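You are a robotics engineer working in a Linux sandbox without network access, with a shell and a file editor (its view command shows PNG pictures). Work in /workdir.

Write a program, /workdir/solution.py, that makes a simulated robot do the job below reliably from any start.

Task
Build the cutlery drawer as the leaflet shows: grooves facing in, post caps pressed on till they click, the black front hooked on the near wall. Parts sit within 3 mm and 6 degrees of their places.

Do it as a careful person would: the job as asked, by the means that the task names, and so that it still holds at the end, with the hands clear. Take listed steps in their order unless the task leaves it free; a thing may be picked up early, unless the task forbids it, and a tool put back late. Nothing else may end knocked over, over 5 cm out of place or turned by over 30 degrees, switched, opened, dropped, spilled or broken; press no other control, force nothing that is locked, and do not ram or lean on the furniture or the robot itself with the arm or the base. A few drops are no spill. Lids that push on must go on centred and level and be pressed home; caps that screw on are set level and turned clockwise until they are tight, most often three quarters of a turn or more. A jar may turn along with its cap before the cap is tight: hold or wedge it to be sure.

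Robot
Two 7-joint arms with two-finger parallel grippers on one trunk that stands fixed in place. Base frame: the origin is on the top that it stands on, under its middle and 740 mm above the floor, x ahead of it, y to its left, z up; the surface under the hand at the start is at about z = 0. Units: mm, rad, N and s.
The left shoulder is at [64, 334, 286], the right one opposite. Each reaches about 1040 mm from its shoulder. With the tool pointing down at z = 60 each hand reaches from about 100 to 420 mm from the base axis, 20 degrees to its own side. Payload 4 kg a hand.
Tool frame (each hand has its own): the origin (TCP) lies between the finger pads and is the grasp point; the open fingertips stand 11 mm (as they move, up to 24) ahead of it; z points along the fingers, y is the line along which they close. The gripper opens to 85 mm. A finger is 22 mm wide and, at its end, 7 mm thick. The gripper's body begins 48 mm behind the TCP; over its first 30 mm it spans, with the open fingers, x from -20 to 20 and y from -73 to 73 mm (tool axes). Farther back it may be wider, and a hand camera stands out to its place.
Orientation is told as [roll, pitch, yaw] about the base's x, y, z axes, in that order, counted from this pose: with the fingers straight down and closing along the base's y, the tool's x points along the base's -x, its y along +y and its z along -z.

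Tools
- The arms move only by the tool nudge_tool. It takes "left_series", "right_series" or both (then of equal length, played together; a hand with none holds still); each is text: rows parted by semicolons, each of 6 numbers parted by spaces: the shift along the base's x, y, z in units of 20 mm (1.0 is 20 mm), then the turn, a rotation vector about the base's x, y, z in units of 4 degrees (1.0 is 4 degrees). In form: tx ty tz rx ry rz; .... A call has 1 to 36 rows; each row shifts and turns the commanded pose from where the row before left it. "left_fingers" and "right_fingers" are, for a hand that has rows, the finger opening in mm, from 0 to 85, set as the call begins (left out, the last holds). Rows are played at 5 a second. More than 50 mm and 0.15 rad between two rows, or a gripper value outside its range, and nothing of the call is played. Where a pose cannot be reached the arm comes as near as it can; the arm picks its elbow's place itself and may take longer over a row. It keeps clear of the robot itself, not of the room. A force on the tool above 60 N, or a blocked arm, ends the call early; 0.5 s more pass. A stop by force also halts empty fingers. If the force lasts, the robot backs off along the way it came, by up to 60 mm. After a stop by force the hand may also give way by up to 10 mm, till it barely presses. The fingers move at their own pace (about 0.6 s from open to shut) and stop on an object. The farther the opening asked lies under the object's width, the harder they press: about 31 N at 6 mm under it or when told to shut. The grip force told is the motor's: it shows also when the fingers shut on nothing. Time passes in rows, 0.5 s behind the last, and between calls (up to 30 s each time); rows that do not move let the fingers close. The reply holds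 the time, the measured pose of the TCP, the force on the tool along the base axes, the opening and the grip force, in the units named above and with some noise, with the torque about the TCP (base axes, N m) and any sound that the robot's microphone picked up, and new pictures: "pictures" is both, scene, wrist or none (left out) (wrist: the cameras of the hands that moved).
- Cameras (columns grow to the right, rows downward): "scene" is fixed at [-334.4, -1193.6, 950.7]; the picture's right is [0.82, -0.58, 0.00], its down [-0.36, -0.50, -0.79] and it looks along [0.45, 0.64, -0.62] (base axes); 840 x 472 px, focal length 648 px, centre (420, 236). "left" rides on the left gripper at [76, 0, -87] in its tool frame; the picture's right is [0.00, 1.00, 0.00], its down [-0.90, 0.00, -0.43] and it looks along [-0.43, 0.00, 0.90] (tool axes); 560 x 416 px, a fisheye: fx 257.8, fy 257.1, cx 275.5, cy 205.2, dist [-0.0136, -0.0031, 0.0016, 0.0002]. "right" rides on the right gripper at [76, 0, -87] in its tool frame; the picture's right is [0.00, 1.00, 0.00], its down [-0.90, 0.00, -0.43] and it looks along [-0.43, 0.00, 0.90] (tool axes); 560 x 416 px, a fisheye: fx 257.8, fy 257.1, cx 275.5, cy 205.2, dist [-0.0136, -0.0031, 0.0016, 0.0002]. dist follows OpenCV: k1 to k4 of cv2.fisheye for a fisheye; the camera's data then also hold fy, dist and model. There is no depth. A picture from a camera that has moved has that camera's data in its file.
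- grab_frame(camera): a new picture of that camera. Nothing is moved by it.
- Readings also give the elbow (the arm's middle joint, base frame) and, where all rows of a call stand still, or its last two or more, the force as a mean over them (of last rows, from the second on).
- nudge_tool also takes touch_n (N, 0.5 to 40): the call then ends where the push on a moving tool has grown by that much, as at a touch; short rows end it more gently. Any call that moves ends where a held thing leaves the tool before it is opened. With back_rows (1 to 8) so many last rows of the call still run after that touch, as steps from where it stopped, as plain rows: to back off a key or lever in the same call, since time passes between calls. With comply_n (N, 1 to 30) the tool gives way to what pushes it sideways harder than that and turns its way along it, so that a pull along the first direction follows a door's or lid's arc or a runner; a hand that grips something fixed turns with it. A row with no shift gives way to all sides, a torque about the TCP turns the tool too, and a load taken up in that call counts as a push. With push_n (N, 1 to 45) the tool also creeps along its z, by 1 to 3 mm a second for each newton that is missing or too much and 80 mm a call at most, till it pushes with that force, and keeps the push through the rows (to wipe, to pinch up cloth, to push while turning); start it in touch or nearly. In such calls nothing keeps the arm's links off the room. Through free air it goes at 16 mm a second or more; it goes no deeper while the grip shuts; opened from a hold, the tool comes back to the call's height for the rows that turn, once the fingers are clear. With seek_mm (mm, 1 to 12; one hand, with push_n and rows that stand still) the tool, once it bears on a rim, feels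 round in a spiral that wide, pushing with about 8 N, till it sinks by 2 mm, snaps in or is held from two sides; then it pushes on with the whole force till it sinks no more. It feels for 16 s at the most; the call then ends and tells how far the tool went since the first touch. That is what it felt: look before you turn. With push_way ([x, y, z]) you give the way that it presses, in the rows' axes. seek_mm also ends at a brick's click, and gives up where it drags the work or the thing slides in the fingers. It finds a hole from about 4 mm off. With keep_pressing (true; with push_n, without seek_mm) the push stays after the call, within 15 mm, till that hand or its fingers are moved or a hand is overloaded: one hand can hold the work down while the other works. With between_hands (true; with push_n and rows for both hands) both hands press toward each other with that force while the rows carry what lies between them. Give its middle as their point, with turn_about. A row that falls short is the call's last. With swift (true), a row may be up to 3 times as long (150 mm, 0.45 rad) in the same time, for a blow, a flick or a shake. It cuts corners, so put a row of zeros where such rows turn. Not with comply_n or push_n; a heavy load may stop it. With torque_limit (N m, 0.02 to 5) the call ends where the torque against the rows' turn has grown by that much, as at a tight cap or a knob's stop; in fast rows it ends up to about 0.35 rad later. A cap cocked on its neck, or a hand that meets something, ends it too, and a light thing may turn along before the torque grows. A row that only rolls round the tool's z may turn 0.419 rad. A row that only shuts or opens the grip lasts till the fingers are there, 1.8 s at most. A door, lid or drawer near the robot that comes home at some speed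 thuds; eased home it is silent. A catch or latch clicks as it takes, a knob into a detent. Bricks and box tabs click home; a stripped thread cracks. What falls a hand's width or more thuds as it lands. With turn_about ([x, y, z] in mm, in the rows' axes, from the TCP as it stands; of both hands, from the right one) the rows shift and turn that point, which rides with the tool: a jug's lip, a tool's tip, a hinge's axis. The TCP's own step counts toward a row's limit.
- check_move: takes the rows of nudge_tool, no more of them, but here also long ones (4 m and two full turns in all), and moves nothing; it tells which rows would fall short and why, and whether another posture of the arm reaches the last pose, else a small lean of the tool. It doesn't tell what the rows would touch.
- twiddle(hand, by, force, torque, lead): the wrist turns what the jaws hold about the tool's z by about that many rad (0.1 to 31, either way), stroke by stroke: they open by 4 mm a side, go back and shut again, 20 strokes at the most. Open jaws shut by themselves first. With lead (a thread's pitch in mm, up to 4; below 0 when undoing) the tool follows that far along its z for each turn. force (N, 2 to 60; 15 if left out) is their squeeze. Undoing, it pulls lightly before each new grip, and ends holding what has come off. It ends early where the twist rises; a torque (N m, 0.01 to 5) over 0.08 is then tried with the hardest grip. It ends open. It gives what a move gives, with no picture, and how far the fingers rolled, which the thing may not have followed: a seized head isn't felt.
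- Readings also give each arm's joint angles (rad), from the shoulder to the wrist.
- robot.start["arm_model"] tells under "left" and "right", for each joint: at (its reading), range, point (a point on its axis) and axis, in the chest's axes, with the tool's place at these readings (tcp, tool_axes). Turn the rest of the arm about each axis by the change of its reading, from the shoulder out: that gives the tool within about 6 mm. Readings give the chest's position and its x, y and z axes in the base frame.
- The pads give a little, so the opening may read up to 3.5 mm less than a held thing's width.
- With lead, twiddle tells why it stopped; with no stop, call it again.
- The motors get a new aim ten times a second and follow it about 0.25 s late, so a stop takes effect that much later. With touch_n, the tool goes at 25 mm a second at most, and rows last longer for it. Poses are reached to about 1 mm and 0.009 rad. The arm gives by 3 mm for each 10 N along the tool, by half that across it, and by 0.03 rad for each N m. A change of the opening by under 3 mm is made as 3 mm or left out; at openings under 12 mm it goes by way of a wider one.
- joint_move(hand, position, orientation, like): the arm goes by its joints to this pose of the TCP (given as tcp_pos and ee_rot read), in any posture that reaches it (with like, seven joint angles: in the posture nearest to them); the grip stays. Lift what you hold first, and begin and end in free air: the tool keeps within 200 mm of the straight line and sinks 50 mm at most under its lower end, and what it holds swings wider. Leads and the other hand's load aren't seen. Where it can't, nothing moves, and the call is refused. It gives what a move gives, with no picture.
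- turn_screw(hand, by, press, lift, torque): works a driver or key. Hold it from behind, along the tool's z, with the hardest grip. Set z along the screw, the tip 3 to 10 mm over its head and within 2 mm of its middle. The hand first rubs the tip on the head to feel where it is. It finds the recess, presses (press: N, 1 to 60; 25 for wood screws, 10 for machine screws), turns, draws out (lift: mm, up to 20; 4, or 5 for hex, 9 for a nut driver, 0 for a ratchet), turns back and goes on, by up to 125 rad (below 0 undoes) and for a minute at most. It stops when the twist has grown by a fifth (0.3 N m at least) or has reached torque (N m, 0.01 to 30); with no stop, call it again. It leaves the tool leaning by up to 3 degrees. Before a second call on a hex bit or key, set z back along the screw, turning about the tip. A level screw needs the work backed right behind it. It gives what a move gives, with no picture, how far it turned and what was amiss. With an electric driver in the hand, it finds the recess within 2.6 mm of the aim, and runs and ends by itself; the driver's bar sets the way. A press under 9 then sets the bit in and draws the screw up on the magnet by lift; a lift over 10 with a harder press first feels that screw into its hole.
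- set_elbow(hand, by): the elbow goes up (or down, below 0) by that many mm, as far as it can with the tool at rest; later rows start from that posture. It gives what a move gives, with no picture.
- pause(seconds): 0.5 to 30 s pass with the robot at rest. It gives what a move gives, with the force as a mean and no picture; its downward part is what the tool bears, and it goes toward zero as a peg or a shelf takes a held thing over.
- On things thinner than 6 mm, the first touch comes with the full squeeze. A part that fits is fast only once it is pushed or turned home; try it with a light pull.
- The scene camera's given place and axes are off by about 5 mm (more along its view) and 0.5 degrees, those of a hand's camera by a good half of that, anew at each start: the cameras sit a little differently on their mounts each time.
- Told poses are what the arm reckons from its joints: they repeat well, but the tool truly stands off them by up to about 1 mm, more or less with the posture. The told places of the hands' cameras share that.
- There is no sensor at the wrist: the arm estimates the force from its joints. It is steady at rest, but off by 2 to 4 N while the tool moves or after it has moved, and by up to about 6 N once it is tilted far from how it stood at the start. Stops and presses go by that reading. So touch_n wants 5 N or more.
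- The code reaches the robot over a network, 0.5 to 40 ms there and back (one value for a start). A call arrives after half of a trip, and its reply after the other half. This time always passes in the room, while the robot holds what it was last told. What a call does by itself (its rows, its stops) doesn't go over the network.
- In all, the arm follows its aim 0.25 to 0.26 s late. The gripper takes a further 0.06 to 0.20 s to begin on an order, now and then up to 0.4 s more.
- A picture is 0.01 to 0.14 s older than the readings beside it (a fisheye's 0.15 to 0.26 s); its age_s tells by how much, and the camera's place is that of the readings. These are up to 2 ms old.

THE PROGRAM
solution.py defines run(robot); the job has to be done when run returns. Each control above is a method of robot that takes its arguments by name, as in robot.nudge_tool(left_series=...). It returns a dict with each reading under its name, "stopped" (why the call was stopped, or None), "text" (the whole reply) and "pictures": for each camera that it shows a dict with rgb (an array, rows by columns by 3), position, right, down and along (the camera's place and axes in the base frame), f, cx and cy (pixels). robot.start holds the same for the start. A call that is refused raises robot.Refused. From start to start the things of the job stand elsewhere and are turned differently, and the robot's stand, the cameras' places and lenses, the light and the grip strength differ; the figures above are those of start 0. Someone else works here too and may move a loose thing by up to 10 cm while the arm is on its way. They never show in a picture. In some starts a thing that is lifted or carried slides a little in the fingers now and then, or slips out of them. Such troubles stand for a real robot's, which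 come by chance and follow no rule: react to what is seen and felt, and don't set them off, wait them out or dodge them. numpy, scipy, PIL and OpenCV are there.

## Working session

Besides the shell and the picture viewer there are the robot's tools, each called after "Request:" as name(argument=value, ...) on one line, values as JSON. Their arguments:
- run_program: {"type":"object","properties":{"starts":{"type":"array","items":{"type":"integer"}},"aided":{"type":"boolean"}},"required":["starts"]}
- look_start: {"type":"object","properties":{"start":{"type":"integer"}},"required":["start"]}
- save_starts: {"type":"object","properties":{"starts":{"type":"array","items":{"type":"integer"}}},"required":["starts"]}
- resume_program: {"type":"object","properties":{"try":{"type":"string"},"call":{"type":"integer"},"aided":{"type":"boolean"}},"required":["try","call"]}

Start 0 reads:
time_s: 0.0
left_tcp_pos: [453.6, -76.0, 351.0]
left_ee_rot: [0.0, 0.0, 0.0]
left_ft_force: [0.0, 0.0, 0.0]
left_moment: [0.0, 0.0, 0.0]
left_width: 85.1
left_grasp_force: 0.2
left_joint angles: [0.826, 0.644, 0.068, 0.803, -0.042, 1.695, 2.365]
left_elbow: [236.0, 147.1, 621.9]
right_tcp_pos: [209.0, -782.1, 296.3]
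right_ee_rot: [-0.002, -0.002, -0.001]
right_ft_force: [0.0, 0.0, 0.0]
right_moment: [0.0, 0.0, 0.0]
right_width: 85.1
right_grasp_force: 0.1
right_joint angles: [-0.955, 0.426, 0.468, 1.384, -0.192, 1.374, -1.719]
right_elbow: [157.0, -478.1, 667.8]
chest position: [0.0, -0.1, 285.8]
chest axes: [[1.0, -0.0002, 0.0], [0.0002, 1.0, 0.0], [0.0, 0.0, 1.0]]
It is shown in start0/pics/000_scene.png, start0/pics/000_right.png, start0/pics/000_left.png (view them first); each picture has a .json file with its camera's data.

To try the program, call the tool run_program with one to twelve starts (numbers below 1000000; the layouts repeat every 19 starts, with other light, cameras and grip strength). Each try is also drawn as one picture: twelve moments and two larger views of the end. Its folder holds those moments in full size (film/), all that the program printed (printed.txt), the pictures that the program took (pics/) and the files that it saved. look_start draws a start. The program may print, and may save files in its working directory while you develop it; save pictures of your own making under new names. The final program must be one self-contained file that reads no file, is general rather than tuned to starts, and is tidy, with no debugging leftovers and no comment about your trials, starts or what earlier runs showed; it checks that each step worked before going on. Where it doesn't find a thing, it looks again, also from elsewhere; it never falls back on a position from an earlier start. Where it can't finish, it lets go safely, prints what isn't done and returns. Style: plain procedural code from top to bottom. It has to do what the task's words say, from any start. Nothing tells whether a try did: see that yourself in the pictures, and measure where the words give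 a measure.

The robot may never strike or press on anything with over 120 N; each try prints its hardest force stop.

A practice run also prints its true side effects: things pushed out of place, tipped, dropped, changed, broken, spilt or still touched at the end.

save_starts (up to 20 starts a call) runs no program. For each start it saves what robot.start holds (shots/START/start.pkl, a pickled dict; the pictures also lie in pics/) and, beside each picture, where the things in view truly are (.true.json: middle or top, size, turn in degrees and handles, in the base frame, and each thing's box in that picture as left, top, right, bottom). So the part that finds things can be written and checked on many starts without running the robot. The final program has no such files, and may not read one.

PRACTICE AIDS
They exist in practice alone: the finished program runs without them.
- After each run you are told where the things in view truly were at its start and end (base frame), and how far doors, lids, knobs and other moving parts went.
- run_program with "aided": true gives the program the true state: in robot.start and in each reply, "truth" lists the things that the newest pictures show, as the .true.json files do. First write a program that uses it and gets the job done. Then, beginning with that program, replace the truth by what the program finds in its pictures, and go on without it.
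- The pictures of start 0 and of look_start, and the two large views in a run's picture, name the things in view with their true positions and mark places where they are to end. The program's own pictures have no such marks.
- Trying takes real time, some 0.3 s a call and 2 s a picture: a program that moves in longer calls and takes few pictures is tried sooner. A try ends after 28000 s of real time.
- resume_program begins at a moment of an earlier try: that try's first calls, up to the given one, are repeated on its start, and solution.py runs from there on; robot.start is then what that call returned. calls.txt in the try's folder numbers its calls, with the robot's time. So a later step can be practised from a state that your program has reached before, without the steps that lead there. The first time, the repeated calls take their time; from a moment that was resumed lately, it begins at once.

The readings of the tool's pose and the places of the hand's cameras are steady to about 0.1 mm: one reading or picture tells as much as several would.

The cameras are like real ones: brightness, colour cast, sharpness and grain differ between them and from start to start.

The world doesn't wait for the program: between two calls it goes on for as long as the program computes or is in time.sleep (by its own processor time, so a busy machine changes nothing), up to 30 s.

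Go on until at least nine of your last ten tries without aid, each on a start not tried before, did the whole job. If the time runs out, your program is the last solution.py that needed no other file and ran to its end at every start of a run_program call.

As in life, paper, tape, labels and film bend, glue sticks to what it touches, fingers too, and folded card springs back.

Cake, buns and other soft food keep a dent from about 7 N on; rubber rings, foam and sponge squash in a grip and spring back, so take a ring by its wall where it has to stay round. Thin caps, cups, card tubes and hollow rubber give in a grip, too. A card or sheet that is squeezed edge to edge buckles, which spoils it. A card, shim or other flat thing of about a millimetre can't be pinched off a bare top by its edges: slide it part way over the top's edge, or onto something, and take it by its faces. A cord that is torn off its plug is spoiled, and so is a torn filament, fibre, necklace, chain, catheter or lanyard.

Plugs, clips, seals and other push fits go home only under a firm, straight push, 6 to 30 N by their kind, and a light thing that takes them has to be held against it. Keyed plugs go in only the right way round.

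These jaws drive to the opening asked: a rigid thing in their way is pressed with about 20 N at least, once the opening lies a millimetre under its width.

```bash
cd /workdir; ls -laR . | head -50; cat start0/pics/*.json; nproc; free -g; python3 -c "import cv2,scipy,numpy,sys;print(cv2.__version__,scipy.__version__,numpy.__version__,sys.version)"
```

```text
.:
total 16
drwxr-xr-x  4 agent agent 4096 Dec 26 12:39 .
drwxr-xr-x 22 root  root  4096 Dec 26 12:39 ..
drwxr-xr-x  2 agent agent 4096 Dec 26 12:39 pics
drwxr-xr-x  3 agent agent 4096 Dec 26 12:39 start0

./pics:
total 8
drwxr-xr-x 2 agent agent 4096 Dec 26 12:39 .
drwxr-xr-x 4 agent agent 4096 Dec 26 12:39 ..

./start0:
total 12
drwxr-xr-x 3 agent agent 4096 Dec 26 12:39 .
drwxr-xr-x 4 agent agent 4096 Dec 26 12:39 ..
drwxr-xr-x 2 agent agent 4096 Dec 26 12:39 pics

./start0/pics:
total 1444
drwxr-xr-x 2 agent agent   4096 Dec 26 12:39 .
drwxr-xr-x 3 agent agent   4096 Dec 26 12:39 ..
-rw-r--r-- 1 agent agent    269 Jan  1  1970 000_left.json
-rw-r--r-- 1 agent agent 378992 Jan  1  1970 000_left.png
-rw-r--r-- 1 agent agent    270 Jan  1  1970 000_right.json
-rw-r--r-- 1 agent agent 376184 Jan  1  1970 000_right.png
-rw-r--r-- 1 agent agent    198 Jan  1  1970 000_scene.json
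-rw-r--r-- 1 agent agent 696696 Jan  1  1970 000_scene.png
{"position": [376.8, -76.5, 437.1], "right": [0.0009, 1.0, -0.0014], "down": [0.9024, -0.0002, 0.4309], "along": [0.4309, -0.0015, -0.9024], "f": 257.8, "cx": 275.5, "cy": 205.2, "fy": 257.1, "dist": [-0.0136, -0.0031, 0.0016, 0.0002], "model": "fisheye", "age_s": 0.2}{"position": [132.8, -781.7, 384.1], "right": [0.0022, 1.0, -0.0033], "down": [0.902, -0.0006, 0.4319], "along": [0.4319, -0.0039, -0.902], "f": 257.8, "cx": 275.5, "cy": 205.2, "fy": 257.1, "dist": [-0.0136, -0.0031, 0.0016, 0.0002], "model": "fisheye", "age_s": 0.199}{"position": [-334.4, -1193.6, 950.7], "right": [0.8164, -0.5774, 0.0], "down": [-0.3556, -0.5028, -0.7879], "along": [0.4549, 0.6433, -0.6158], "f": 648.4, "cx": 420.0, "cy": 236.0, "age_s": 0.037}2
               total        used        free      shared  buff/cache   available
Mem:               3           0           3           0           0           3
Swap:              0           0           0
4.12.0 1.16.1 2.3.5 3.13.15 (main, Aug  5 2026, 12:25:43) [GCC 15.3.0]
```

View /workdir/start0/pics/000_scene.png

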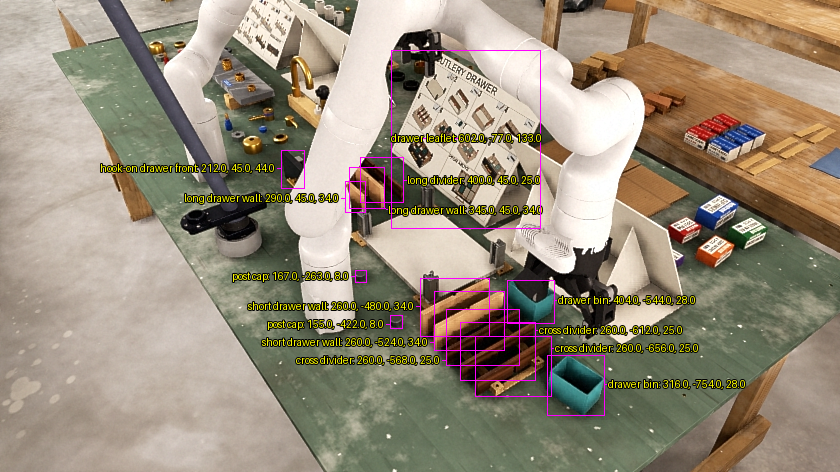

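View /workdir/start0/pics/000_right.png

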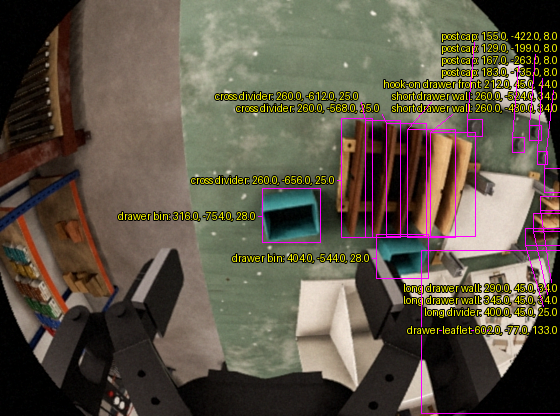

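View /workdir/start0/pics/000_left.png

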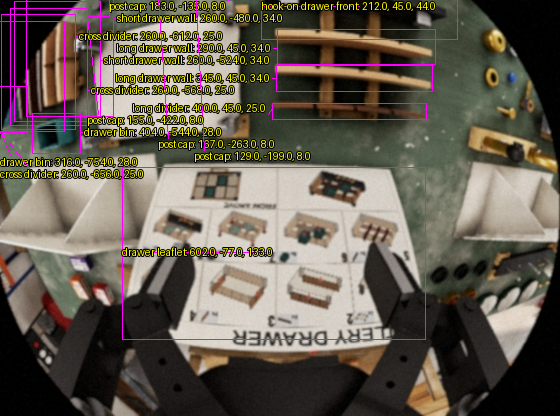

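Request:
save_starts(starts=[0,1,2,3,4,5,6,7,8,9,10,11,12,13,14,15,16,17,18])

```text
shots/0: start.pkl, pics/000_scene.true.json, pics/000_right.true.json, pics/000_left.true.json
shots/1: start.pkl, pics/000_scene.true.json, pics/000_right.true.json, pics/000_left.true.json
shots/2: start.pkl, pics/000_scene.true.json, pics/000_right.true.json, pics/000_left.true.json
shots/3: start.pkl, pics/000_scene.true.json, pics/000_right.true.json, pics/000_left.true.json
shots/4: start.pkl, pics/000_scene.true.json, pics/000_right.true.json, pics/000_left.true.json
shots/5: start.pkl, pics/000_scene.true.json, pics/000_right.true.json, pics/000_left.true.json
shots/6: start.pkl, pics/000_scene.true.json, pics/000_right.true.json, pics/000_left.true.json
shots/7: start.pkl, pics/000_scene.true.json, pics/000_right.true.json, pics/000_left.true.json
shots/8: start.pkl, pics/000_scene.true.json, pics/000_right.true.json, pics/000_left.true.json
shots/9: start.pkl, pics/000_scene.true.json, pics/000_right.true.json, pics/000_left.true.json
shots/10: start.pkl, pics/000_scene.true.json, pics/000_right.true.json, pics/000_left.true.json
shots/11: start.pkl, pics/000_scene.true.json, pics/000_right.true.json, pics/000_left.true.json
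shots/12: start.pkl, pics/000_scene.true.json, pics/000_right.true.json, pics/000_left.true.json
shots/13: start.pkl, pics/000_scene.true.json, pics/000_right.true.json, pics/000_left.true.json
shots/14: start.pkl, pics/000_scene.true.json, pics/000_right.true.json, pics/000_left.true.json
shots/15: start.pkl, pics/000_scene.true.json, pics/000_right.true.json, pics/000_left.true.json
shots/16: start.pkl, pics/000_scene.true.json, pics/000_right.true.json, pics/000_left.true.json
shots/17: start.pkl, pics/000_scene.true.json, pics/000_right.true.json, pics/000_left.true.json
shots/18: start.pkl, pics/000_scene.true.json, pics/000_right.true.json, pics/000_left.true.json
```

Request:
look_start(start=1)

```text
time_s: 0.0
left_tcp_pos: [365.4, 555.7, 350.6]
left_ee_rot: [0.002, 0.0, 0.002]
left_ft_force: [0.0, 0.0, 0.0]
left_moment: [0.0, 0.0, 0.0]
left_width: 85.2
left_grasp_force: 0.1
left_joint angles: [-0.339, 0.161, 0.363, 1.55, -0.056, 1.442, -2.438]
left_elbow: [124.0, 359.1, 700.8]
right_tcp_pos: [451.9, 85.5, 287.2]
right_ee_rot: [0.0, 0.0, 0.0]
right_ft_force: [0.0, 0.0, 0.0]
right_moment: [0.0, 0.0, 0.0]
right_width: 85.2
right_grasp_force: 0.1
right_joint angles: [0.808, 0.658, -0.01, 0.983, 0.007, 1.501, 2.325]
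right_elbow: [242.1, -148.0, 619.1]
chest position: [0.0, 0.2, 286.0]
chest axes: [[1.0, 0.0, 0.0], [0.0, 1.0, 0.0], [0.0, 0.0, 1.0]]
pictures: runs/002_start1/pics/000_scene.png, runs/002_start1/pics/000_right.png, runs/002_start1/pics/000_left.png
```

```bash
cd /workdir; ls shots/0 shots/0/pics; cat shots/0/pics/000_scene.true.json; echo; cat shots/0/pics/000_left.true.json; echo; python3 -c "
import pickle
d=pickle.load(open('shots/0/start.pkl','rb'))
for k,v in d.items():
    if k=='pictures':
        for c,p in v.items(): print(c,{a:(b if a!='rgb' else b.shape) for a,b in p.items()})
    else: print(k,':',v)
"
```

```text
shots/0:
pics
start.pkl

shots/0/pics:
000_left.json
000_left.png
000_left.true.json
000_right.json
000_right.png
000_right.true.json
000_scene.json
000_scene.png
000_scene.true.json
{"time_s": 0.0, "things": [{"name": "long drawer wall", "centre": [290.0, 45.0, 34.0], "size": [245.0, 10.0, 60.0], "yaw": -90.0, "tilt": 0, "foot_top_z": [4.0, 64.0], "box": [345, 181, 365, 212]}, {"name": "short drawer wall", "centre": [260.0, -480.0, 34.0], "size": [165.0, 10.0, 60.0], "yaw": 180.0, "tilt": 0, "foot_top_z": [4.0, 64.0], "box": [420, 278, 489, 336]}, {"name": "drawer bin", "centre": [404.0, -544.0, 28.0], "size": [55.0, 79.0, 56.0], "yaw": 1.0, "tilt": 0, "foot_top_z": [0.0, 56.0], "box": [507, 280, 554, 323]}, {"name": "long drawer wall", "centre": [345.0, 45.0, 34.0], "size": [245.0, 10.0, 60.0], "yaw": -90.0, "tilt": 0, "foot_top_z": [4.0, 64.0], "box": [349, 167, 384, 208]}, {"name": "short drawer wall", "centre": [260.0, -524.0, 34.0], "size": [165.0, 10.0, 60.0], "yaw": 180.0, "tilt": 0, "foot_top_z": [4.0, 64.0], "box": [434, 291, 504, 350]}, {"name": "drawer bin", "centre": [316.0, -754.0, 28.0], "size": [55.0, 79.0, 56.0], "yaw": -170.0,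 "tilt": 0, "foot_top_z": [0.0, 56.0], "box": [547, 355, 604, 415]}, {"name": "long divider", "centre": [400.0, 45.0, 25.0], "size": [257.0, 6.0, 42.0], "yaw": -90.0, "tilt": 0, "foot_top_z": [4.0, 46.0], "box": [360, 157, 403, 202]}, {"name": "cross divider", "centre": [260.0, -568.0, 25.0], "size": [177.0, 6.0, 42.0], "yaw": 0.0, "tilt": 0, "foot_top_z": [4.0, 46.0], "box": [446, 309, 519, 365]}, {"name": "cross divider", "centre": [260.0, -612.0, 25.0], "size": [177.0, 6.0, 42.0], "yaw": 0.0, "tilt": 0, "foot_top_z": [4.0, 46.0], "box": [460, 322, 535, 380]}, {"name": "cross divider", "centre": [260.0, -656.0, 25.0], "size": [177.0, 6.0, 42.0], "yaw": 0.0, "tilt": 0, "foot_top_z": [4.0, 46.0], "box": [475, 336, 551, 396]}, {"name": "hook-on drawer front", "centre": [212.0, 45.0, 44.0], "size": [284.0, 65.0, 80.0], "yaw": -90.0, "tilt": 0, "foot_top_z": [4.0, 84.0], "box": [281, 150, 304, 188]}, {"name": "post cap", "centre": [183.0, -135.0, 8.0], "size": [24.0, 24.0, 15.0], "yaw": -37.0, "tilt": 0, "foot_top_z": [0.0, 15.0]}, {"name": "post cap", "centre": [167.0, -263.0, 8.0], "size": [24.0, 24.0, 15.0], "yaw": -142.0, "tilt": 0, "foot_top_z": [0.0, 15.0], "box": [355, 270, 366, 282]}, {"name": "post cap", "centre": [129.0, -199.0, 8.0], "size": [24.0, 24.0, 15.0], "yaw": -96.0, "tilt": 0, "foot_top_z": [0.0, 15.0]}, {"name": "post cap", "centre": [155.0, -422.0, 8.0], "size": [24.0, 24.0, 15.0], "yaw": -99.0, "tilt": 0, "foot_top_z": [0.0, 15.0], "box": [390, 315, 402, 328]}, {"name": "drawer leaflet", "centre": [602.0, -77.0, 133.0], "size": [420.0, 193.0, 265.0], "yaw": -91.0, "tilt": 0, "foot_top_z": [0.0, 265.0], "box": [391, 50, 540, 228]}]}
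{"time_s": 0.0, "things": [{"name": "long drawer wall", "centre": [290.0, 45.0, 34.0], "size": [245.0, 10.0, 60.0], "yaw": -90.0, "tilt": 0, "foot_top_z": [4.0, 64.0], "box": [277, 29, 435, 64]}, {"name": "short drawer wall", "centre": [260.0, -480.0, 34.0], "size": [165.0, 10.0, 60.0], "yaw": 180.0, "tilt": 0, "foot_top_z": [4.0, 64.0], "box": [26, -4, 113, 116]}, {"name": "drawer bin", "centre": [404.0, -544.0, 28.0], "size": [55.0, 79.0, 56.0], "yaw": 1.0, "tilt": 0, "foot_top_z": [0.0, 56.0], "box": [32, 113, 80, 153]}, {"name": "long drawer wall", "centre": [345.0, 45.0, 34.0], "size": [245.0, 10.0, 60.0], "yaw": -90.0, "tilt": 0, "foot_top_z": [4.0, 64.0], "box": [276, 65, 432, 91]}, {"name": "short drawer wall", "centre": [260.0, -524.0, 34.0], "size": [165.0, 10.0, 60.0], "yaw": 180.0, "tilt": 0, "foot_top_z": [4.0, 64.0], "box": [14, 1, 100, 121]}, {"name": "drawer bin", "centre": [316.0, -754.0, 28.0], "size": [55.0, 79.0, 56.0], "yaw": -170.0, "tilt": 0, "foot_top_z": [0.0, 56.0], "box": [-5, 86, 27, 132]}, {"name": "long divider", "centre": [400.0, 45.0, 25.0], "size": [257.0, 6.0, 42.0], "yaw": -90.0, "tilt": 0, "foot_top_z": [4.0, 46.0], "box": [272, 103, 426, 119]}, {"name": "cross divider", "centre": [260.0, -568.0, 25.0], "size": [177.0, 6.0, 42.0], "yaw": 0.0, "tilt": 0, "foot_top_z": [4.0, 46.0], "box": [10, 8, 87, 125]}, {"name": "cross divider", "centre": [260.0, -612.0, 25.0], "size": [177.0, 6.0, 42.0], "yaw": 0.0, "tilt": 0, "foot_top_z": [4.0, 46.0], "box": [1, 14, 75, 129]}, {"name": "cross divider", "centre": [260.0, -656.0, 25.0], "size": [177.0, 6.0, 42.0], "yaw": 0.0, "tilt": 0, "foot_top_z": [4.0, 46.0], "box": [-5, 21, 64, 131]}, {"name": "hook-on drawer front", "centre": [212.0, 45.0, 44.0], "size": [284.0, 65.0, 80.0], "yaw": -90.0, "tilt":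 0, "foot_top_z": [4.0, 84.0], "box": [261, -29, 457, 39]}, {"name": "post cap", "centre": [183.0, -135.0, 8.0], "size": [24.0, 24.0, 15.0], "yaw": -37.0, "tilt": 0, "foot_top_z": [0.0, 15.0], "box": [232, -22, 249, -8]}, {"name": "post cap", "centre": [167.0, -263.0, 8.0], "size": [24.0, 24.0, 15.0], "yaw": -142.0, "tilt": 0, "foot_top_z": [0.0, 15.0], "box": [158, -20, 179, -2]}, {"name": "post cap", "centre": [129.0, -199.0, 8.0], "size": [24.0, 24.0, 15.0], "yaw": -96.0, "tilt": 0, "foot_top_z": [0.0, 15.0], "box": [194, -43, 215, -27]}, {"name": "post cap", "centre": [155.0, -422.0, 8.0], "size": [24.0, 24.0, 15.0], "yaw": -99.0, "tilt": 0, "foot_top_z": [0.0, 15.0], "box": [87, -5, 109, 16]}, {"name": "drawer leaflet", "centre": [602.0, -77.0, 133.0], "size": [420.0, 193.0, 265.0], "yaw": -91.0, "tilt": 0, "foot_top_z": [0.0, 265.0], "box": [122, 167, 425, 339]}]}
stopped : None
text : time_s: 0.0
left_tcp_pos: [453.6, -76.0, 351.0]
left_ee_rot: [0.0, 0.0, 0.0]
left_ft_force: [0.0, 0.0, 0.0]
left_moment: [0.0, 0.0, 0.0]
left_width: 85.1
left_grasp_force: 0.2
left_joint angles: [0.826, 0.644, 0.068, 0.803, -0.042, 1.695, 2.365]
left_elbow: [236.0, 147.1, 621.9]
right_tcp_pos: [209.0, -782.1, 296.3]
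right_ee_rot: [-0.002, -0.002, -0.001]
right_ft_force: [0.0, 0.0, 0.0]
right_moment: [0.0, 0.0, 0.0]
right_width: 85.1
right_grasp_force: 0.1
right_joint angles: [-0.955, 0.426, 0.468, 1.384, -0.192, 1.374, -1.719]
right_elbow: [157.0, -478.1, 667.8]
chest position: [0.0, -0.1, 285.8]
chest axes: [[1.0, -0.0002, 0.0], [0.0002, 1.0, 0.0], [0.0, 0.0, 1.0]]
time_s : 0.0
left_tcp_pos : [453.6, -76.0, 351.0]
left_ee_rot : [0.0, 0.0, 0.0]
left_ft_force : [0.0, 0.0, 0.0]
left_moment : [0.0, 0.0, 0.0]
left_width : 85.1
left_grasp_force : 0.2
left_joint angles : [0.826, 0.644, 0.068, 0.803, -0.042, 1.695, 2.365]
left_elbow : [236.0, 147.1, 621.9]
right_tcp_pos : [209.0, -782.1, 296.3]
right_ee_rot : [-0.002, -0.002, -0.001]
right_ft_force : [0.0, 0.0, 0.0]
right_moment : [0.0, 0.0, 0.0]
right_width : 85.1
right_grasp_force : 0.1
right_joint angles : [-0.955, 0.426, 0.468, 1.384, -0.192, 1.374, -1.719]
right_elbow : [157.0, -478.1, 667.8]
chest position : [0.0, -0.1, 285.8]
chest axes : [[1.0, -0.0002, 0.0], [0.0002, 1.0, 0.0], [0.0, 0.0, 1.0]]
scene {'position': array([ -334.4, -1193.6,   950.7]), 'right': array([ 0.8164, -0.5774,  0.    ]), 'down': array([-0.3556, -0.5028, -0.7879]), 'along': array([ 0.4549,  0.6433, -0.6158]), 'f': 648.4, 'cx': 420.0, 'cy': 236.0, 'age_s': 0.037, 'rgb': (472, 840, 3)}
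right {'position': array([ 132.8, -781.7,  384.1]), 'right': array([ 0.0022,  1.    , -0.0033]), 'down': array([ 9.020e-01, -6.000e-04,  4.319e-01]), 'along': array([ 0.4319, -0.0039, -0.902 ]), 'f': 257.8, 'cx': 275.5, 'cy': 205.2, 'fy': 257.1, 'dist': array([-0.0136, -0.0031,  0.0016,  0.0002]), 'model': 'fisheye', 'age_s': 0.199, 'rgb': (416, 560, 3)}
left {'position': array([376.8, -76.5, 437.1]), 'right': array([ 9.0e-04,  1.0e+00, -1.4e-03]), 'down': array([ 9.024e-01, -2.000e-04,  4.309e-01]), 'along': array([ 0.4309, -0.0015, -0.9024]), 'f': 257.8, 'cx': 275.5, 'cy': 205.2, 'fy': 257.1, 'dist': array([-0.0136, -0.0031,  0.0016,  0.0002]), 'model': 'fisheye', 'age_s': 0.2, 'rgb': (416, 560, 3)}
arm_model : {'left': {'at': [0.82624, 0.6449, 0.06859, 0.80303, -0.04136, 1.69419, 2.36562], 'range': [[-3.05433, 3.05433], [-2.19911, 2.19911], [-3.05433, 3.05433], [0.03491, 2.53073], [-3.05433, 3.05433], [-2.04204, 2.04204], [-3.05433, 3.05433]], 'point': [[60.0, 330.0, -128.3], [64.0, 333.6, 0.0], [154.3, 245.0, 168.2], [235.6, 147.4, 336.0], [378.7, -2.1, 361.5], [453.6, -75.9, 374.6], [453.5, -76.1, 207.2]], 'axis': [[0.0, 0.0, -1.0], [0.7354, 0.6777, 0.0], [0.4074, -0.442, 0.7992], [0.6965, 0.7163, 0.0412], [0.7079, -0.6954, 0.1236], [0.7008, 0.7134, 0.0001], [0.0004, -0.0003, -1.0]], 'slides': [False, False, False, False, False, False, False], 'tcp': [453.6, -76.1, 65.1], 'tool_axes': [[-1.0, 0.0005, -0.0004], [0.0005, 1.0, -0.0003], [0.0004, -0.0003, -1.0]]}, 'right': {'at': [-0.95557, 0.42569, 0.46722, 1.38405, -0.19216, 1.3741, -1.7195], 'range': [[-3.05433, 3.05433], [-2.19911, 2.19911], [-3.05433, 3.05433], [0.03491, 2.53073], [-3.05433, 3.05433], [-2.04204, 2.04204], [-3.05433, 3.05433]], 'point': [[60.0, -330.0, -128.3], [55.6, -333.1, 0.0], [100.6, -407.7, 191.6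], [156.9, -477.5, 382.0], [193.0, -678.7, 340.6], [208.5, -781.5, 320.1], [208.9, -781.8, 152.7]], 'axis': [[0.0, 0.0, 1.0], [0.8166, 0.5772, 0.0], [-0.2384, 0.3373, -0.9107], [0.9659, 0.1803, -0.186], [-0.144, 0.9705, 0.1933], [0.9892, 0.1465, 0.0014], [-0.0017, 0.002, 1.0]], 'slides': [False, False, False, False, False, False, False], 'tcp': [209.2, -782.1, 10.6], 'tool_axes': [[-1.0, 0.0017, -0.0017], [0.0017, 1.0, -0.002], [0.0017, -0.002, -1.0]]}}
```

View /workdir/runs/002_start1/pics/000_scene.png

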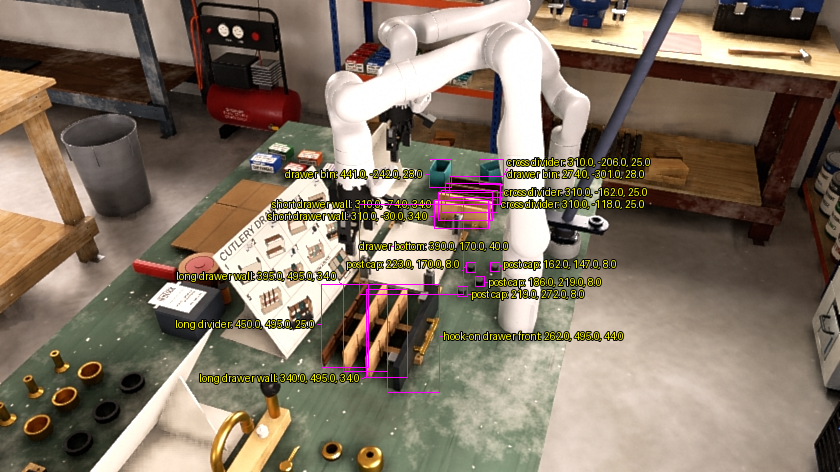

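View /workdir/shots/0/pics/000_scene.png

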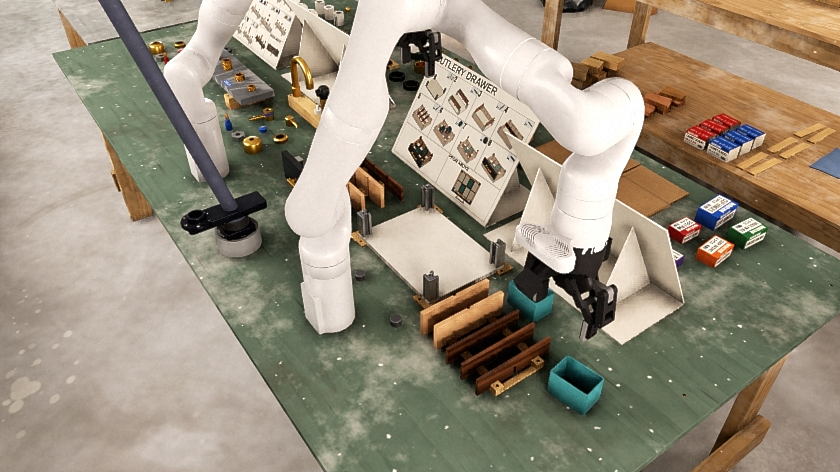

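```bash
cd /workdir; cat > tab.py <<'E'
import json,pickle,glob
for s in range(19):
    d=pickle.load(open(f'shots/{s}/start.pkl','rb'))
    th={}
    for c in ['scene','left','right']:
        for t in json.load(open(f'shots/{s}/pics/000_{c}.true.json'))['things']:
            th[(t['name'],tuple(t['centre']))]=t
    print('==',s,'L',d['left_tcp_pos'],d['left_ee_rot'],'R',d['right_tcp_pos'],d['right_ee_rot'],'cam',d['pictures']['scene']['position'], 'chest', d['chest position'])
    for k in sorted(th):
        t=th[k]; print('   ',k[0],k[1],t['size'],t['yaw'],{a:b for a,b in t.items() if a not in('name','centre','size','yaw','tilt','foot_top_z','box')} or '')
E
python3 tab.py | head -150
```

```text
== 0 L [453.6, -76.0, 351.0] [0.0, 0.0, 0.0] R [209.0, -782.1, 296.3] [-0.002, -0.002, -0.001] cam [ -334.4 -1193.6   950.7] chest [0.0, -0.1, 285.8]
    cross divider (260.0, -656.0, 25.0) [177.0, 6.0, 42.0] 0.0 
    cross divider (260.0, -612.0, 25.0) [177.0, 6.0, 42.0] 0.0 
    cross divider (260.0, -568.0, 25.0) [177.0, 6.0, 42.0] 0.0 
    drawer bin (316.0, -754.0, 28.0) [55.0, 79.0, 56.0] -170.0 
    drawer bin (404.0, -544.0, 28.0) [55.0, 79.0, 56.0] 1.0 
    drawer leaflet (602.0, -77.0, 133.0) [420.0, 193.0, 265.0] -91.0 
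    hook-on drawer front (212.0, 45.0, 44.0) [284.0, 65.0, 80.0] -90.0 
    long divider (400.0, 45.0, 25.0) [257.0, 6.0, 42.0] -90.0 
    long drawer wall (290.0, 45.0, 34.0) [245.0, 10.0, 60.0] -90.0 
    long drawer wall (345.0, 45.0, 34.0) [245.0, 10.0, 60.0] -90.0 
    post cap (129.0, -199.0, 8.0) [24.0, 24.0, 15.0] -96.0 
    post cap (155.0, -422.0, 8.0) [24.0, 24.0, 15.0] -99.0 
    post cap (167.0, -263.0, 8.0) [24.0, 24.0, 15.0] -142.0 
    post cap (183.0, -135.0, 8.0) [24.0, 24.0, 15.0] -37.0 
    short drawer wall (260.0, -524.0, 34.0) [165.0, 10.0, 60.0] 180.0 
    short drawer wall (260.0, -480.0, 34.0) [165.0, 10.0, 60.0] 180.0 
== 1 L [365.4, 555.7, 350.6] [0.002, 0.0, 0.002] R [451.9, 85.5, 287.2] [0.0, 0.0, 0.0] cam [ -95.  1510.8 1146.8] chest [0.0, 0.2, 286.0]
    cross divider (310.0, -206.0, 25.0) [177.0, 6.0, 42.0] 0.0 
    cross divider (310.0, -162.0, 25.0) [177.0, 6.0, 42.0] 0.0 
    cross divider (310.0, -118.0, 25.0) [177.0, 6.0, 42.0] 0.0 
    drawer bin (274.0, -301.0, 28.0) [55.0, 79.0, 56.0] 138.0 
    drawer bin (441.0, -242.0, 28.0) [55.0, 79.0, 56.0] 180.0 
    drawer bottom (390.0, 170.0, 40.0) [284.0, 204.0, 80.0] -90.0 
    hook-on drawer front (262.0, 495.0, 44.0) [284.0, 65.0, 80.0] -90.0 
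    long divider (450.0, 495.0, 25.0) [257.0, 6.0, 42.0] -90.0 
    long drawer wall (340.0, 495.0, 34.0) [245.0, 10.0, 60.0] -90.0 
    long drawer wall (395.0, 495.0, 34.0) [245.0, 10.0, 60.0] -90.0 
    post cap (162.0, 147.0, 8.0) [24.0, 24.0, 15.0] 109.0 
    post cap (186.0, 219.0, 8.0) [24.0, 24.0, 15.0] -121.0 
    post cap (219.0, 272.0, 8.0) [24.0, 24.0, 15.0] -124.0 
    post cap (223.0, 170.0, 8.0) [24.0, 24.0, 15.0] 23.0 
    short drawer wall (310.0, -74.0, 34.0) [165.0, 10.0, 60.0] 180.0 
    short drawer wall (310.0, -30.0, 34.0) [165.0, 10.0, 60.0] 180.0 
== 2 L [542.9, -24.2, 304.1] [0.0, 0.0, 0.0] R [378.2, -500.3, 311.3] [0.0, 0.002, -0.002] cam [-149.4  252.3  874.8] chest [-0.0, 0.1, 285.9]
    cross divider (260.0, -656.0, 25.0) [177.0, 6.0, 42.0] 0.0 
    cross divider (260.0, -612.0, 25.0) [177.0, 6.0, 42.0] 0.0 
    cross divider (260.0, -568.0, 25.0) [177.0, 6.0, 42.0] 0.0 
    drawer bin (282.0, -768.0, 28.0) [55.0, 79.0, 56.0] 160.0 
    drawer bin (400.0, -728.0, 28.0) [55.0, 79.0, 56.0] -41.0 
    drawer leaflet (568.0, 23.0, 133.0) [420.0, 193.0, 265.0] -91.0 
    hook-on drawer front (212.0, 45.0, 44.0) [284.0, 65.0, 80.0] -90.0 
    long divider (400.0, 45.0, 25.0) [257.0, 6.0, 42.0] -90.0 
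    long drawer wall (290.0, 45.0, 34.0) [245.0, 10.0, 60.0] -90.0 
    long drawer wall (345.0, 45.0, 34.0) [245.0, 10.0, 60.0] -90.0 
    post cap (121.0, -265.0, 8.0) [24.0, 24.0, 15.0] -90.0 
    post cap (152.0, -159.0, 8.0) [24.0, 24.0, 15.0] -87.0 
    post cap (164.0, -234.0, 8.0) [24.0, 24.0, 15.0] -113.0 
    post cap (186.0, -358.0, 8.0) [24.0, 24.0, 15.0] -61.0 
    short drawer wall (260.0, -524.0, 34.0) [165.0, 10.0, 60.0] 180.0 
    short drawer wall (260.0, -480.0, 34.0) [165.0, 10.0, 60.0] 180.0 
== 3 L [373.6, -46.0, 248.2] [0.0, 0.0, 0.002] R [428.9, -618.4, 260.6] [0.0, 0.0, 0.0] cam [ -135.6 -1095.8   680.6] chest [-0.2, 0.2, 285.9]
    cross divider (260.0, -656.0, 25.0) [177.0, 6.0, 42.0] 0.0 
    cross divider (260.0, -612.0, 25.0) [177.0, 6.0, 42.0] 0.0 
    cross divider (260.0, -568.0, 25.0) [177.0, 6.0, 42.0] 0.0 
    drawer bin (387.0, -774.0, 28.0) [55.0, 79.0, 56.0] -27.0 
    drawer bin (424.0, -491.0, 28.0) [55.0, 79.0, 56.0] -11.0 
    drawer leaflet (569.0, -70.0, 133.0) [420.0, 193.0, 265.0] -94.0 
    hook-on drawer front (212.0, 45.0, 44.0) [284.0, 65.0, 80.0] -90.0 
    long divider (400.0, 45.0, 25.0) [257.0, 6.0, 42.0] -90.0 
    long drawer wall (290.0, 45.0, 34.0) [245.0, 10.0, 60.0] -90.0 
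    long drawer wall (345.0, 45.0, 34.0) [245.0, 10.0, 60.0] -90.0 
    post cap (108.0, -201.0, 8.0) [24.0, 24.0, 15.0] -162.0 
    post cap (146.0, -303.0, 8.0) [24.0, 24.0, 15.0] -84.0 
    post cap (162.0, -416.0, 8.0) [24.0, 24.0, 15.0] -121.0 
    post cap (195.0, -216.0, 8.0) [24.0, 24.0, 15.0] -79.0 
    short drawer wall (260.0, -524.0, 34.0) [165.0, 10.0, 60.0] 180.0 
    short drawer wall (260.0, -480.0, 34.0) [165.0, 10.0, 60.0] 180.0 
== 4 L [409.8, 631.3, 287.0] [0.0, 0.0, 0.0] R [375.9, 8.8, 246.3] [0.0, 0.0, 0.0] cam [-154.8 -310.1  825.2] chest [0.0, -0.1, 285.8]
    cross divider (310.0, -206.0, 25.0) [177.0, 6.0, 42.0] 0.0 
    cross divider (310.0, -162.0, 25.0) [177.0, 6.0, 42.0] 0.0 
    cross divider (310.0, -118.0, 25.0) [177.0, 6.0, 42.0] 0.0 
    drawer bin (153.0, -211.0, 28.0) [55.0, 79.0, 56.0] -90.0 
    drawer bin (442.0, -95.0, 28.0) [55.0, 79.0, 56.0] -1.0 
    hook-on drawer front (262.0, 495.0, 44.0) [284.0, 65.0, 80.0] -90.0 
    long divider (450.0, 495.0, 25.0) [257.0, 6.0, 42.0] -90.0 
    long drawer wall (340.0, 495.0, 34.0) [245.0, 10.0, 60.0] -90.0 
    long drawer wall (395.0, 495.0, 34.0) [245.0, 10.0, 60.0] -90.0 
    post cap (154.0, 131.0, 8.0) [24.0, 24.0, 15.0] -96.0 
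    post cap (186.0, 221.0, 8.0) [24.0, 24.0, 15.0] -55.0 
    post cap (226.0, 284.0, 8.0) [24.0, 24.0, 15.0] -103.0 
    post cap (260.0, 53.0, 8.0) [24.0, 24.0, 15.0] -96.0 
    short drawer wall (310.0, -74.0, 34.0) [165.0, 10.0, 60.0] 180.0 
    short drawer wall (310.0, -30.0, 34.0) [165.0, 10.0, 60.0] 180.0 
    side sprayer (473.0, 800.0, 73.0) [34.0, 38.0, 134.0] -90.0 
== 5 L [460.4, 485.2, 321.4] [0.0, 0.0, -0.002] R [370.0, 66.7, 336.3] [0.0, 0.002, 0.0] cam [-137.2 -212.   934.1] chest [0.2, 0.0, 285.7]
    cross divider (260.0, -156.0, 25.0) [177.0, 6.0, 42.0] 0.0 
    cross divider (260.0, -112.0, 25.0) [177.0, 6.0, 42.0] 0.0 
    cross divider (260.0, -68.0, 25.0) [177.0, 6.0, 42.0] 0.0 
    drawer bin (14.0, 123.0, 28.0) [55.0, 79.0, 56.0] -39.0 
    drawer bin (415.0, -135.0, 28.0) [55.0, 79.0, 56.0] -157.0 
    drawer leaflet (591.0, 460.0, 133.0) [420.0, 193.0, 265.0] -90.0 
    hook-on drawer front (212.0, 545.0, 44.0) [284.0, 65.0, 80.0] -90.0 
    long divider (400.0, 545.0, 25.0) [257.0, 6.0, 42.0] -90.0 
    long drawer wall (290.0, 545.0, 34.0) [245.0, 10.0, 60.0] -90.0 
    long drawer wall (345.0, 545.0, 34.0) [245.0, 10.0, 60.0] -90.0 
    post cap (122.0, 232.0, 8.0) [24.0, 24.0, 15.0] -64.0 
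    post cap (132.0, 178.0, 8.0) [24.0, 24.0, 15.0] 116.0 
    post cap (192.0, 204.0, 8.0) [24.0, 24.0, 15.0] -114.0 
    post cap (194.0, 288.0, 8.0) [24.0, 24.0, 15.0] -56.0 
    short drawer wall (260.0, -24.0, 34.0) [165.0, 10.0, 60.0] 180.0 
    short drawer wall (260.0, 20.0, 34.0) [165.0, 10.0, 60.0] 180.0 
== 6 L [478.5, 580.8, 305.2] [0.0, 0.0, 0.0] R [376.0, 17.6, 314.8] [0.0, 0.0, 0.0] cam [207.2 964.1 751.5] chest [-0.0, -0.1, 285.8]
    cross divider (310.0, -206.0, 25.0) [177.0, 6.0, 42.0] 0.0 
    cross divider (310.0, -162.0, 25.0) [177.0, 6.0, 42.0] 0.0 
    cross divider (310.0, -118.0, 25.0) [177.0, 6.0, 42.0] 0.0 
    drawer bin (290.0, -308.0, 28.0) [55.0, 79.0, 56.0] -108.0 
    drawer bin (455.0, -91.0, 28.0) [55.0, 79.0, 56.0] 21.0 
    drawer leaflet (626.0, 472.0, 133.0) [420.0, 193.0, 265.0] -93.0 
    hook-on drawer front (262.0, 495.0, 44.0) [284.0, 65.0, 80.0] -90.0 
    long divider (450.0, 495.0, 25.0) [257.0, 6.0, 42.0] -90.0 
    long drawer wall (340.0, 495.0, 34.0) [245.0, 10.0, 60.0] -90.0 
    long drawer wall (395.0, 495.0, 34.0) [245.0, 10.0, 60.0] -90.0 
    post cap (164.0, 103.0, 8.0) [24.0, 24.0, 15.0] -114.0 
    post cap (200.0, 222.0, 8.0) [24.0, 24.0, 15.0] -83.0 
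    post cap (225.0, 283.0, 8.0) [24.0, 24.0, 15.0] -93.0 
    post cap (261.0, 240.0, 8.0) [24.0, 24.0, 15.0] -92.0 
    short drawer wall (310.0, -74.0, 34.0) [165.0, 10.0, 60.0] 180.0 
    short drawer wall (310.0, -30.0, 34.0) [165.0, 10.0, 60.0] 180.0 
== 7 L [539.3, -66.4, 319.0] [-0.002, -0.002, 0.0] R [381.8, -538.1, 351.0] [0.0, 0.0, 0.0] cam [ -79.4  624.2 1042.6] chest [-0.0, -0.1, 285.8]
    cross divider (260.0, -656.0, 25.0) [177.0, 6.0, 42.0] 0.0 
    cross divider (260.0, -612.0, 25.0) [177.0, 6.0, 42.0] 0.0 
    cross divider (260.0, -568.0, 25.0) [177.0, 6.0, 42.0] 0.0 
    drawer bin (323.0, -748.0, 28.0) [55.0, 79.0, 56.0] -81.0 
    drawer bin (416.0, -493.0, 28.0) [55.0, 79.0, 56.0] -174.0 
    drawer leaflet (576.0, -10.0, 133.0) [420.0, 193.0, 265.0] -95.0 
    hook-on drawer front (212.0, 45.0, 44.0) [284.0, 65.0, 80.0] -90.0 
    long divider (400.0, 45.0, 25.0) [257.0, 6.0, 42.0] -90.0 
    long drawer wall (290.0, 45.0, 34.0) [245.0, 10.0, 60.0] -90.0 
    long drawer wall (345.0, 45.0, 34.0) [245.0, 10.0, 60.0] -90.0 
    post cap (108.0, -254.0, 8.0) [24.0, 24.0, 15.0] 173.0 
    post cap (145.0, -170.0, 8.0) [24.0, 24.0, 15.0] -56.0 
    post cap (162.0, -232.0, 8.0) [24.0, 24.0, 15.0] -77.0 
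    post cap (185.0, -336.0, 8.0) [24.0, 24.0, 15.0] -95.0 
    short drawer wall (260.0, -524.0, 34.0) [165.0, 10.0, 60.0] 180.0 
    short drawer wall (260.0, -480.0, 34.0) [165.0, 10.0, 60.0] 180.0 
== 8 L [371.5, -59.0, 331.6] [0.0, -0.001, 0.0] R [168.4, -662.3, 320.3] [-0.002, 0.002, -0.002] cam [-164.5 -858.4  894.4] chest [-0.1, 0.0, 285.9]
    cross divider (260.0, -656.0, 25.0) [177.0, 6.0, 42.0] 0.0 
    cross divider (260.0, -612.0, 25.0) [177.0, 6.0, 42.0] 0.0 
    cross divider (260.0, -568.0, 25.0) [177.0, 6.0, 42.0] 0.0 
    drawer bin (254.0, -754.0, 28.0) [55.0, 79.0, 56.0] -67.0 
    drawer bin (413.0, -540.0, 28.0) [55.0, 79.0, 56.0] -84.0 
    drawer leaflet (584.0, 16.0, 133.0) [420.0, 193.0, 265.0] -91.0 
    hook-on drawer front (212.0, 45.0, 44.0) [284.0, 65.0, 80.0] -90.0 
    long divider (400.0, 45.0, 25.0) [257.0, 6.0, 42.0] -90.0 
    long drawer wall (290.0, 45.0, 34.0) [245.0, 10.0, 60.0] -90.0 
    long drawer wall (345.0, 45.0, 34.0) [245.0, 10.0, 60.0] -90.0 
    post cap (127.0, -231.0, 8.0) [24.0, 24.0, 15.0] -22.0 
    post cap (138.0, -389.0, 8.0) [24.0, 24.0, 15.0] 156.0 
    post cap (142.0, -183.0, 8.0) [24.0, 24.0, 15.0] -72.0 
```

```bash
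cd /workdir; python3 -c "
from PIL import Image
import numpy as np
W=Image.new('RGB',(840*2,472*3))
for i,s in enumerate([1,2,3,4,5,6]):
    W.paste(Image.open(f'shots/{s}/pics/000_scene.png'),((i%2)*840,(i//2)*472))
W.save('pics/m1.png')
"
```

```text
(no output)
```

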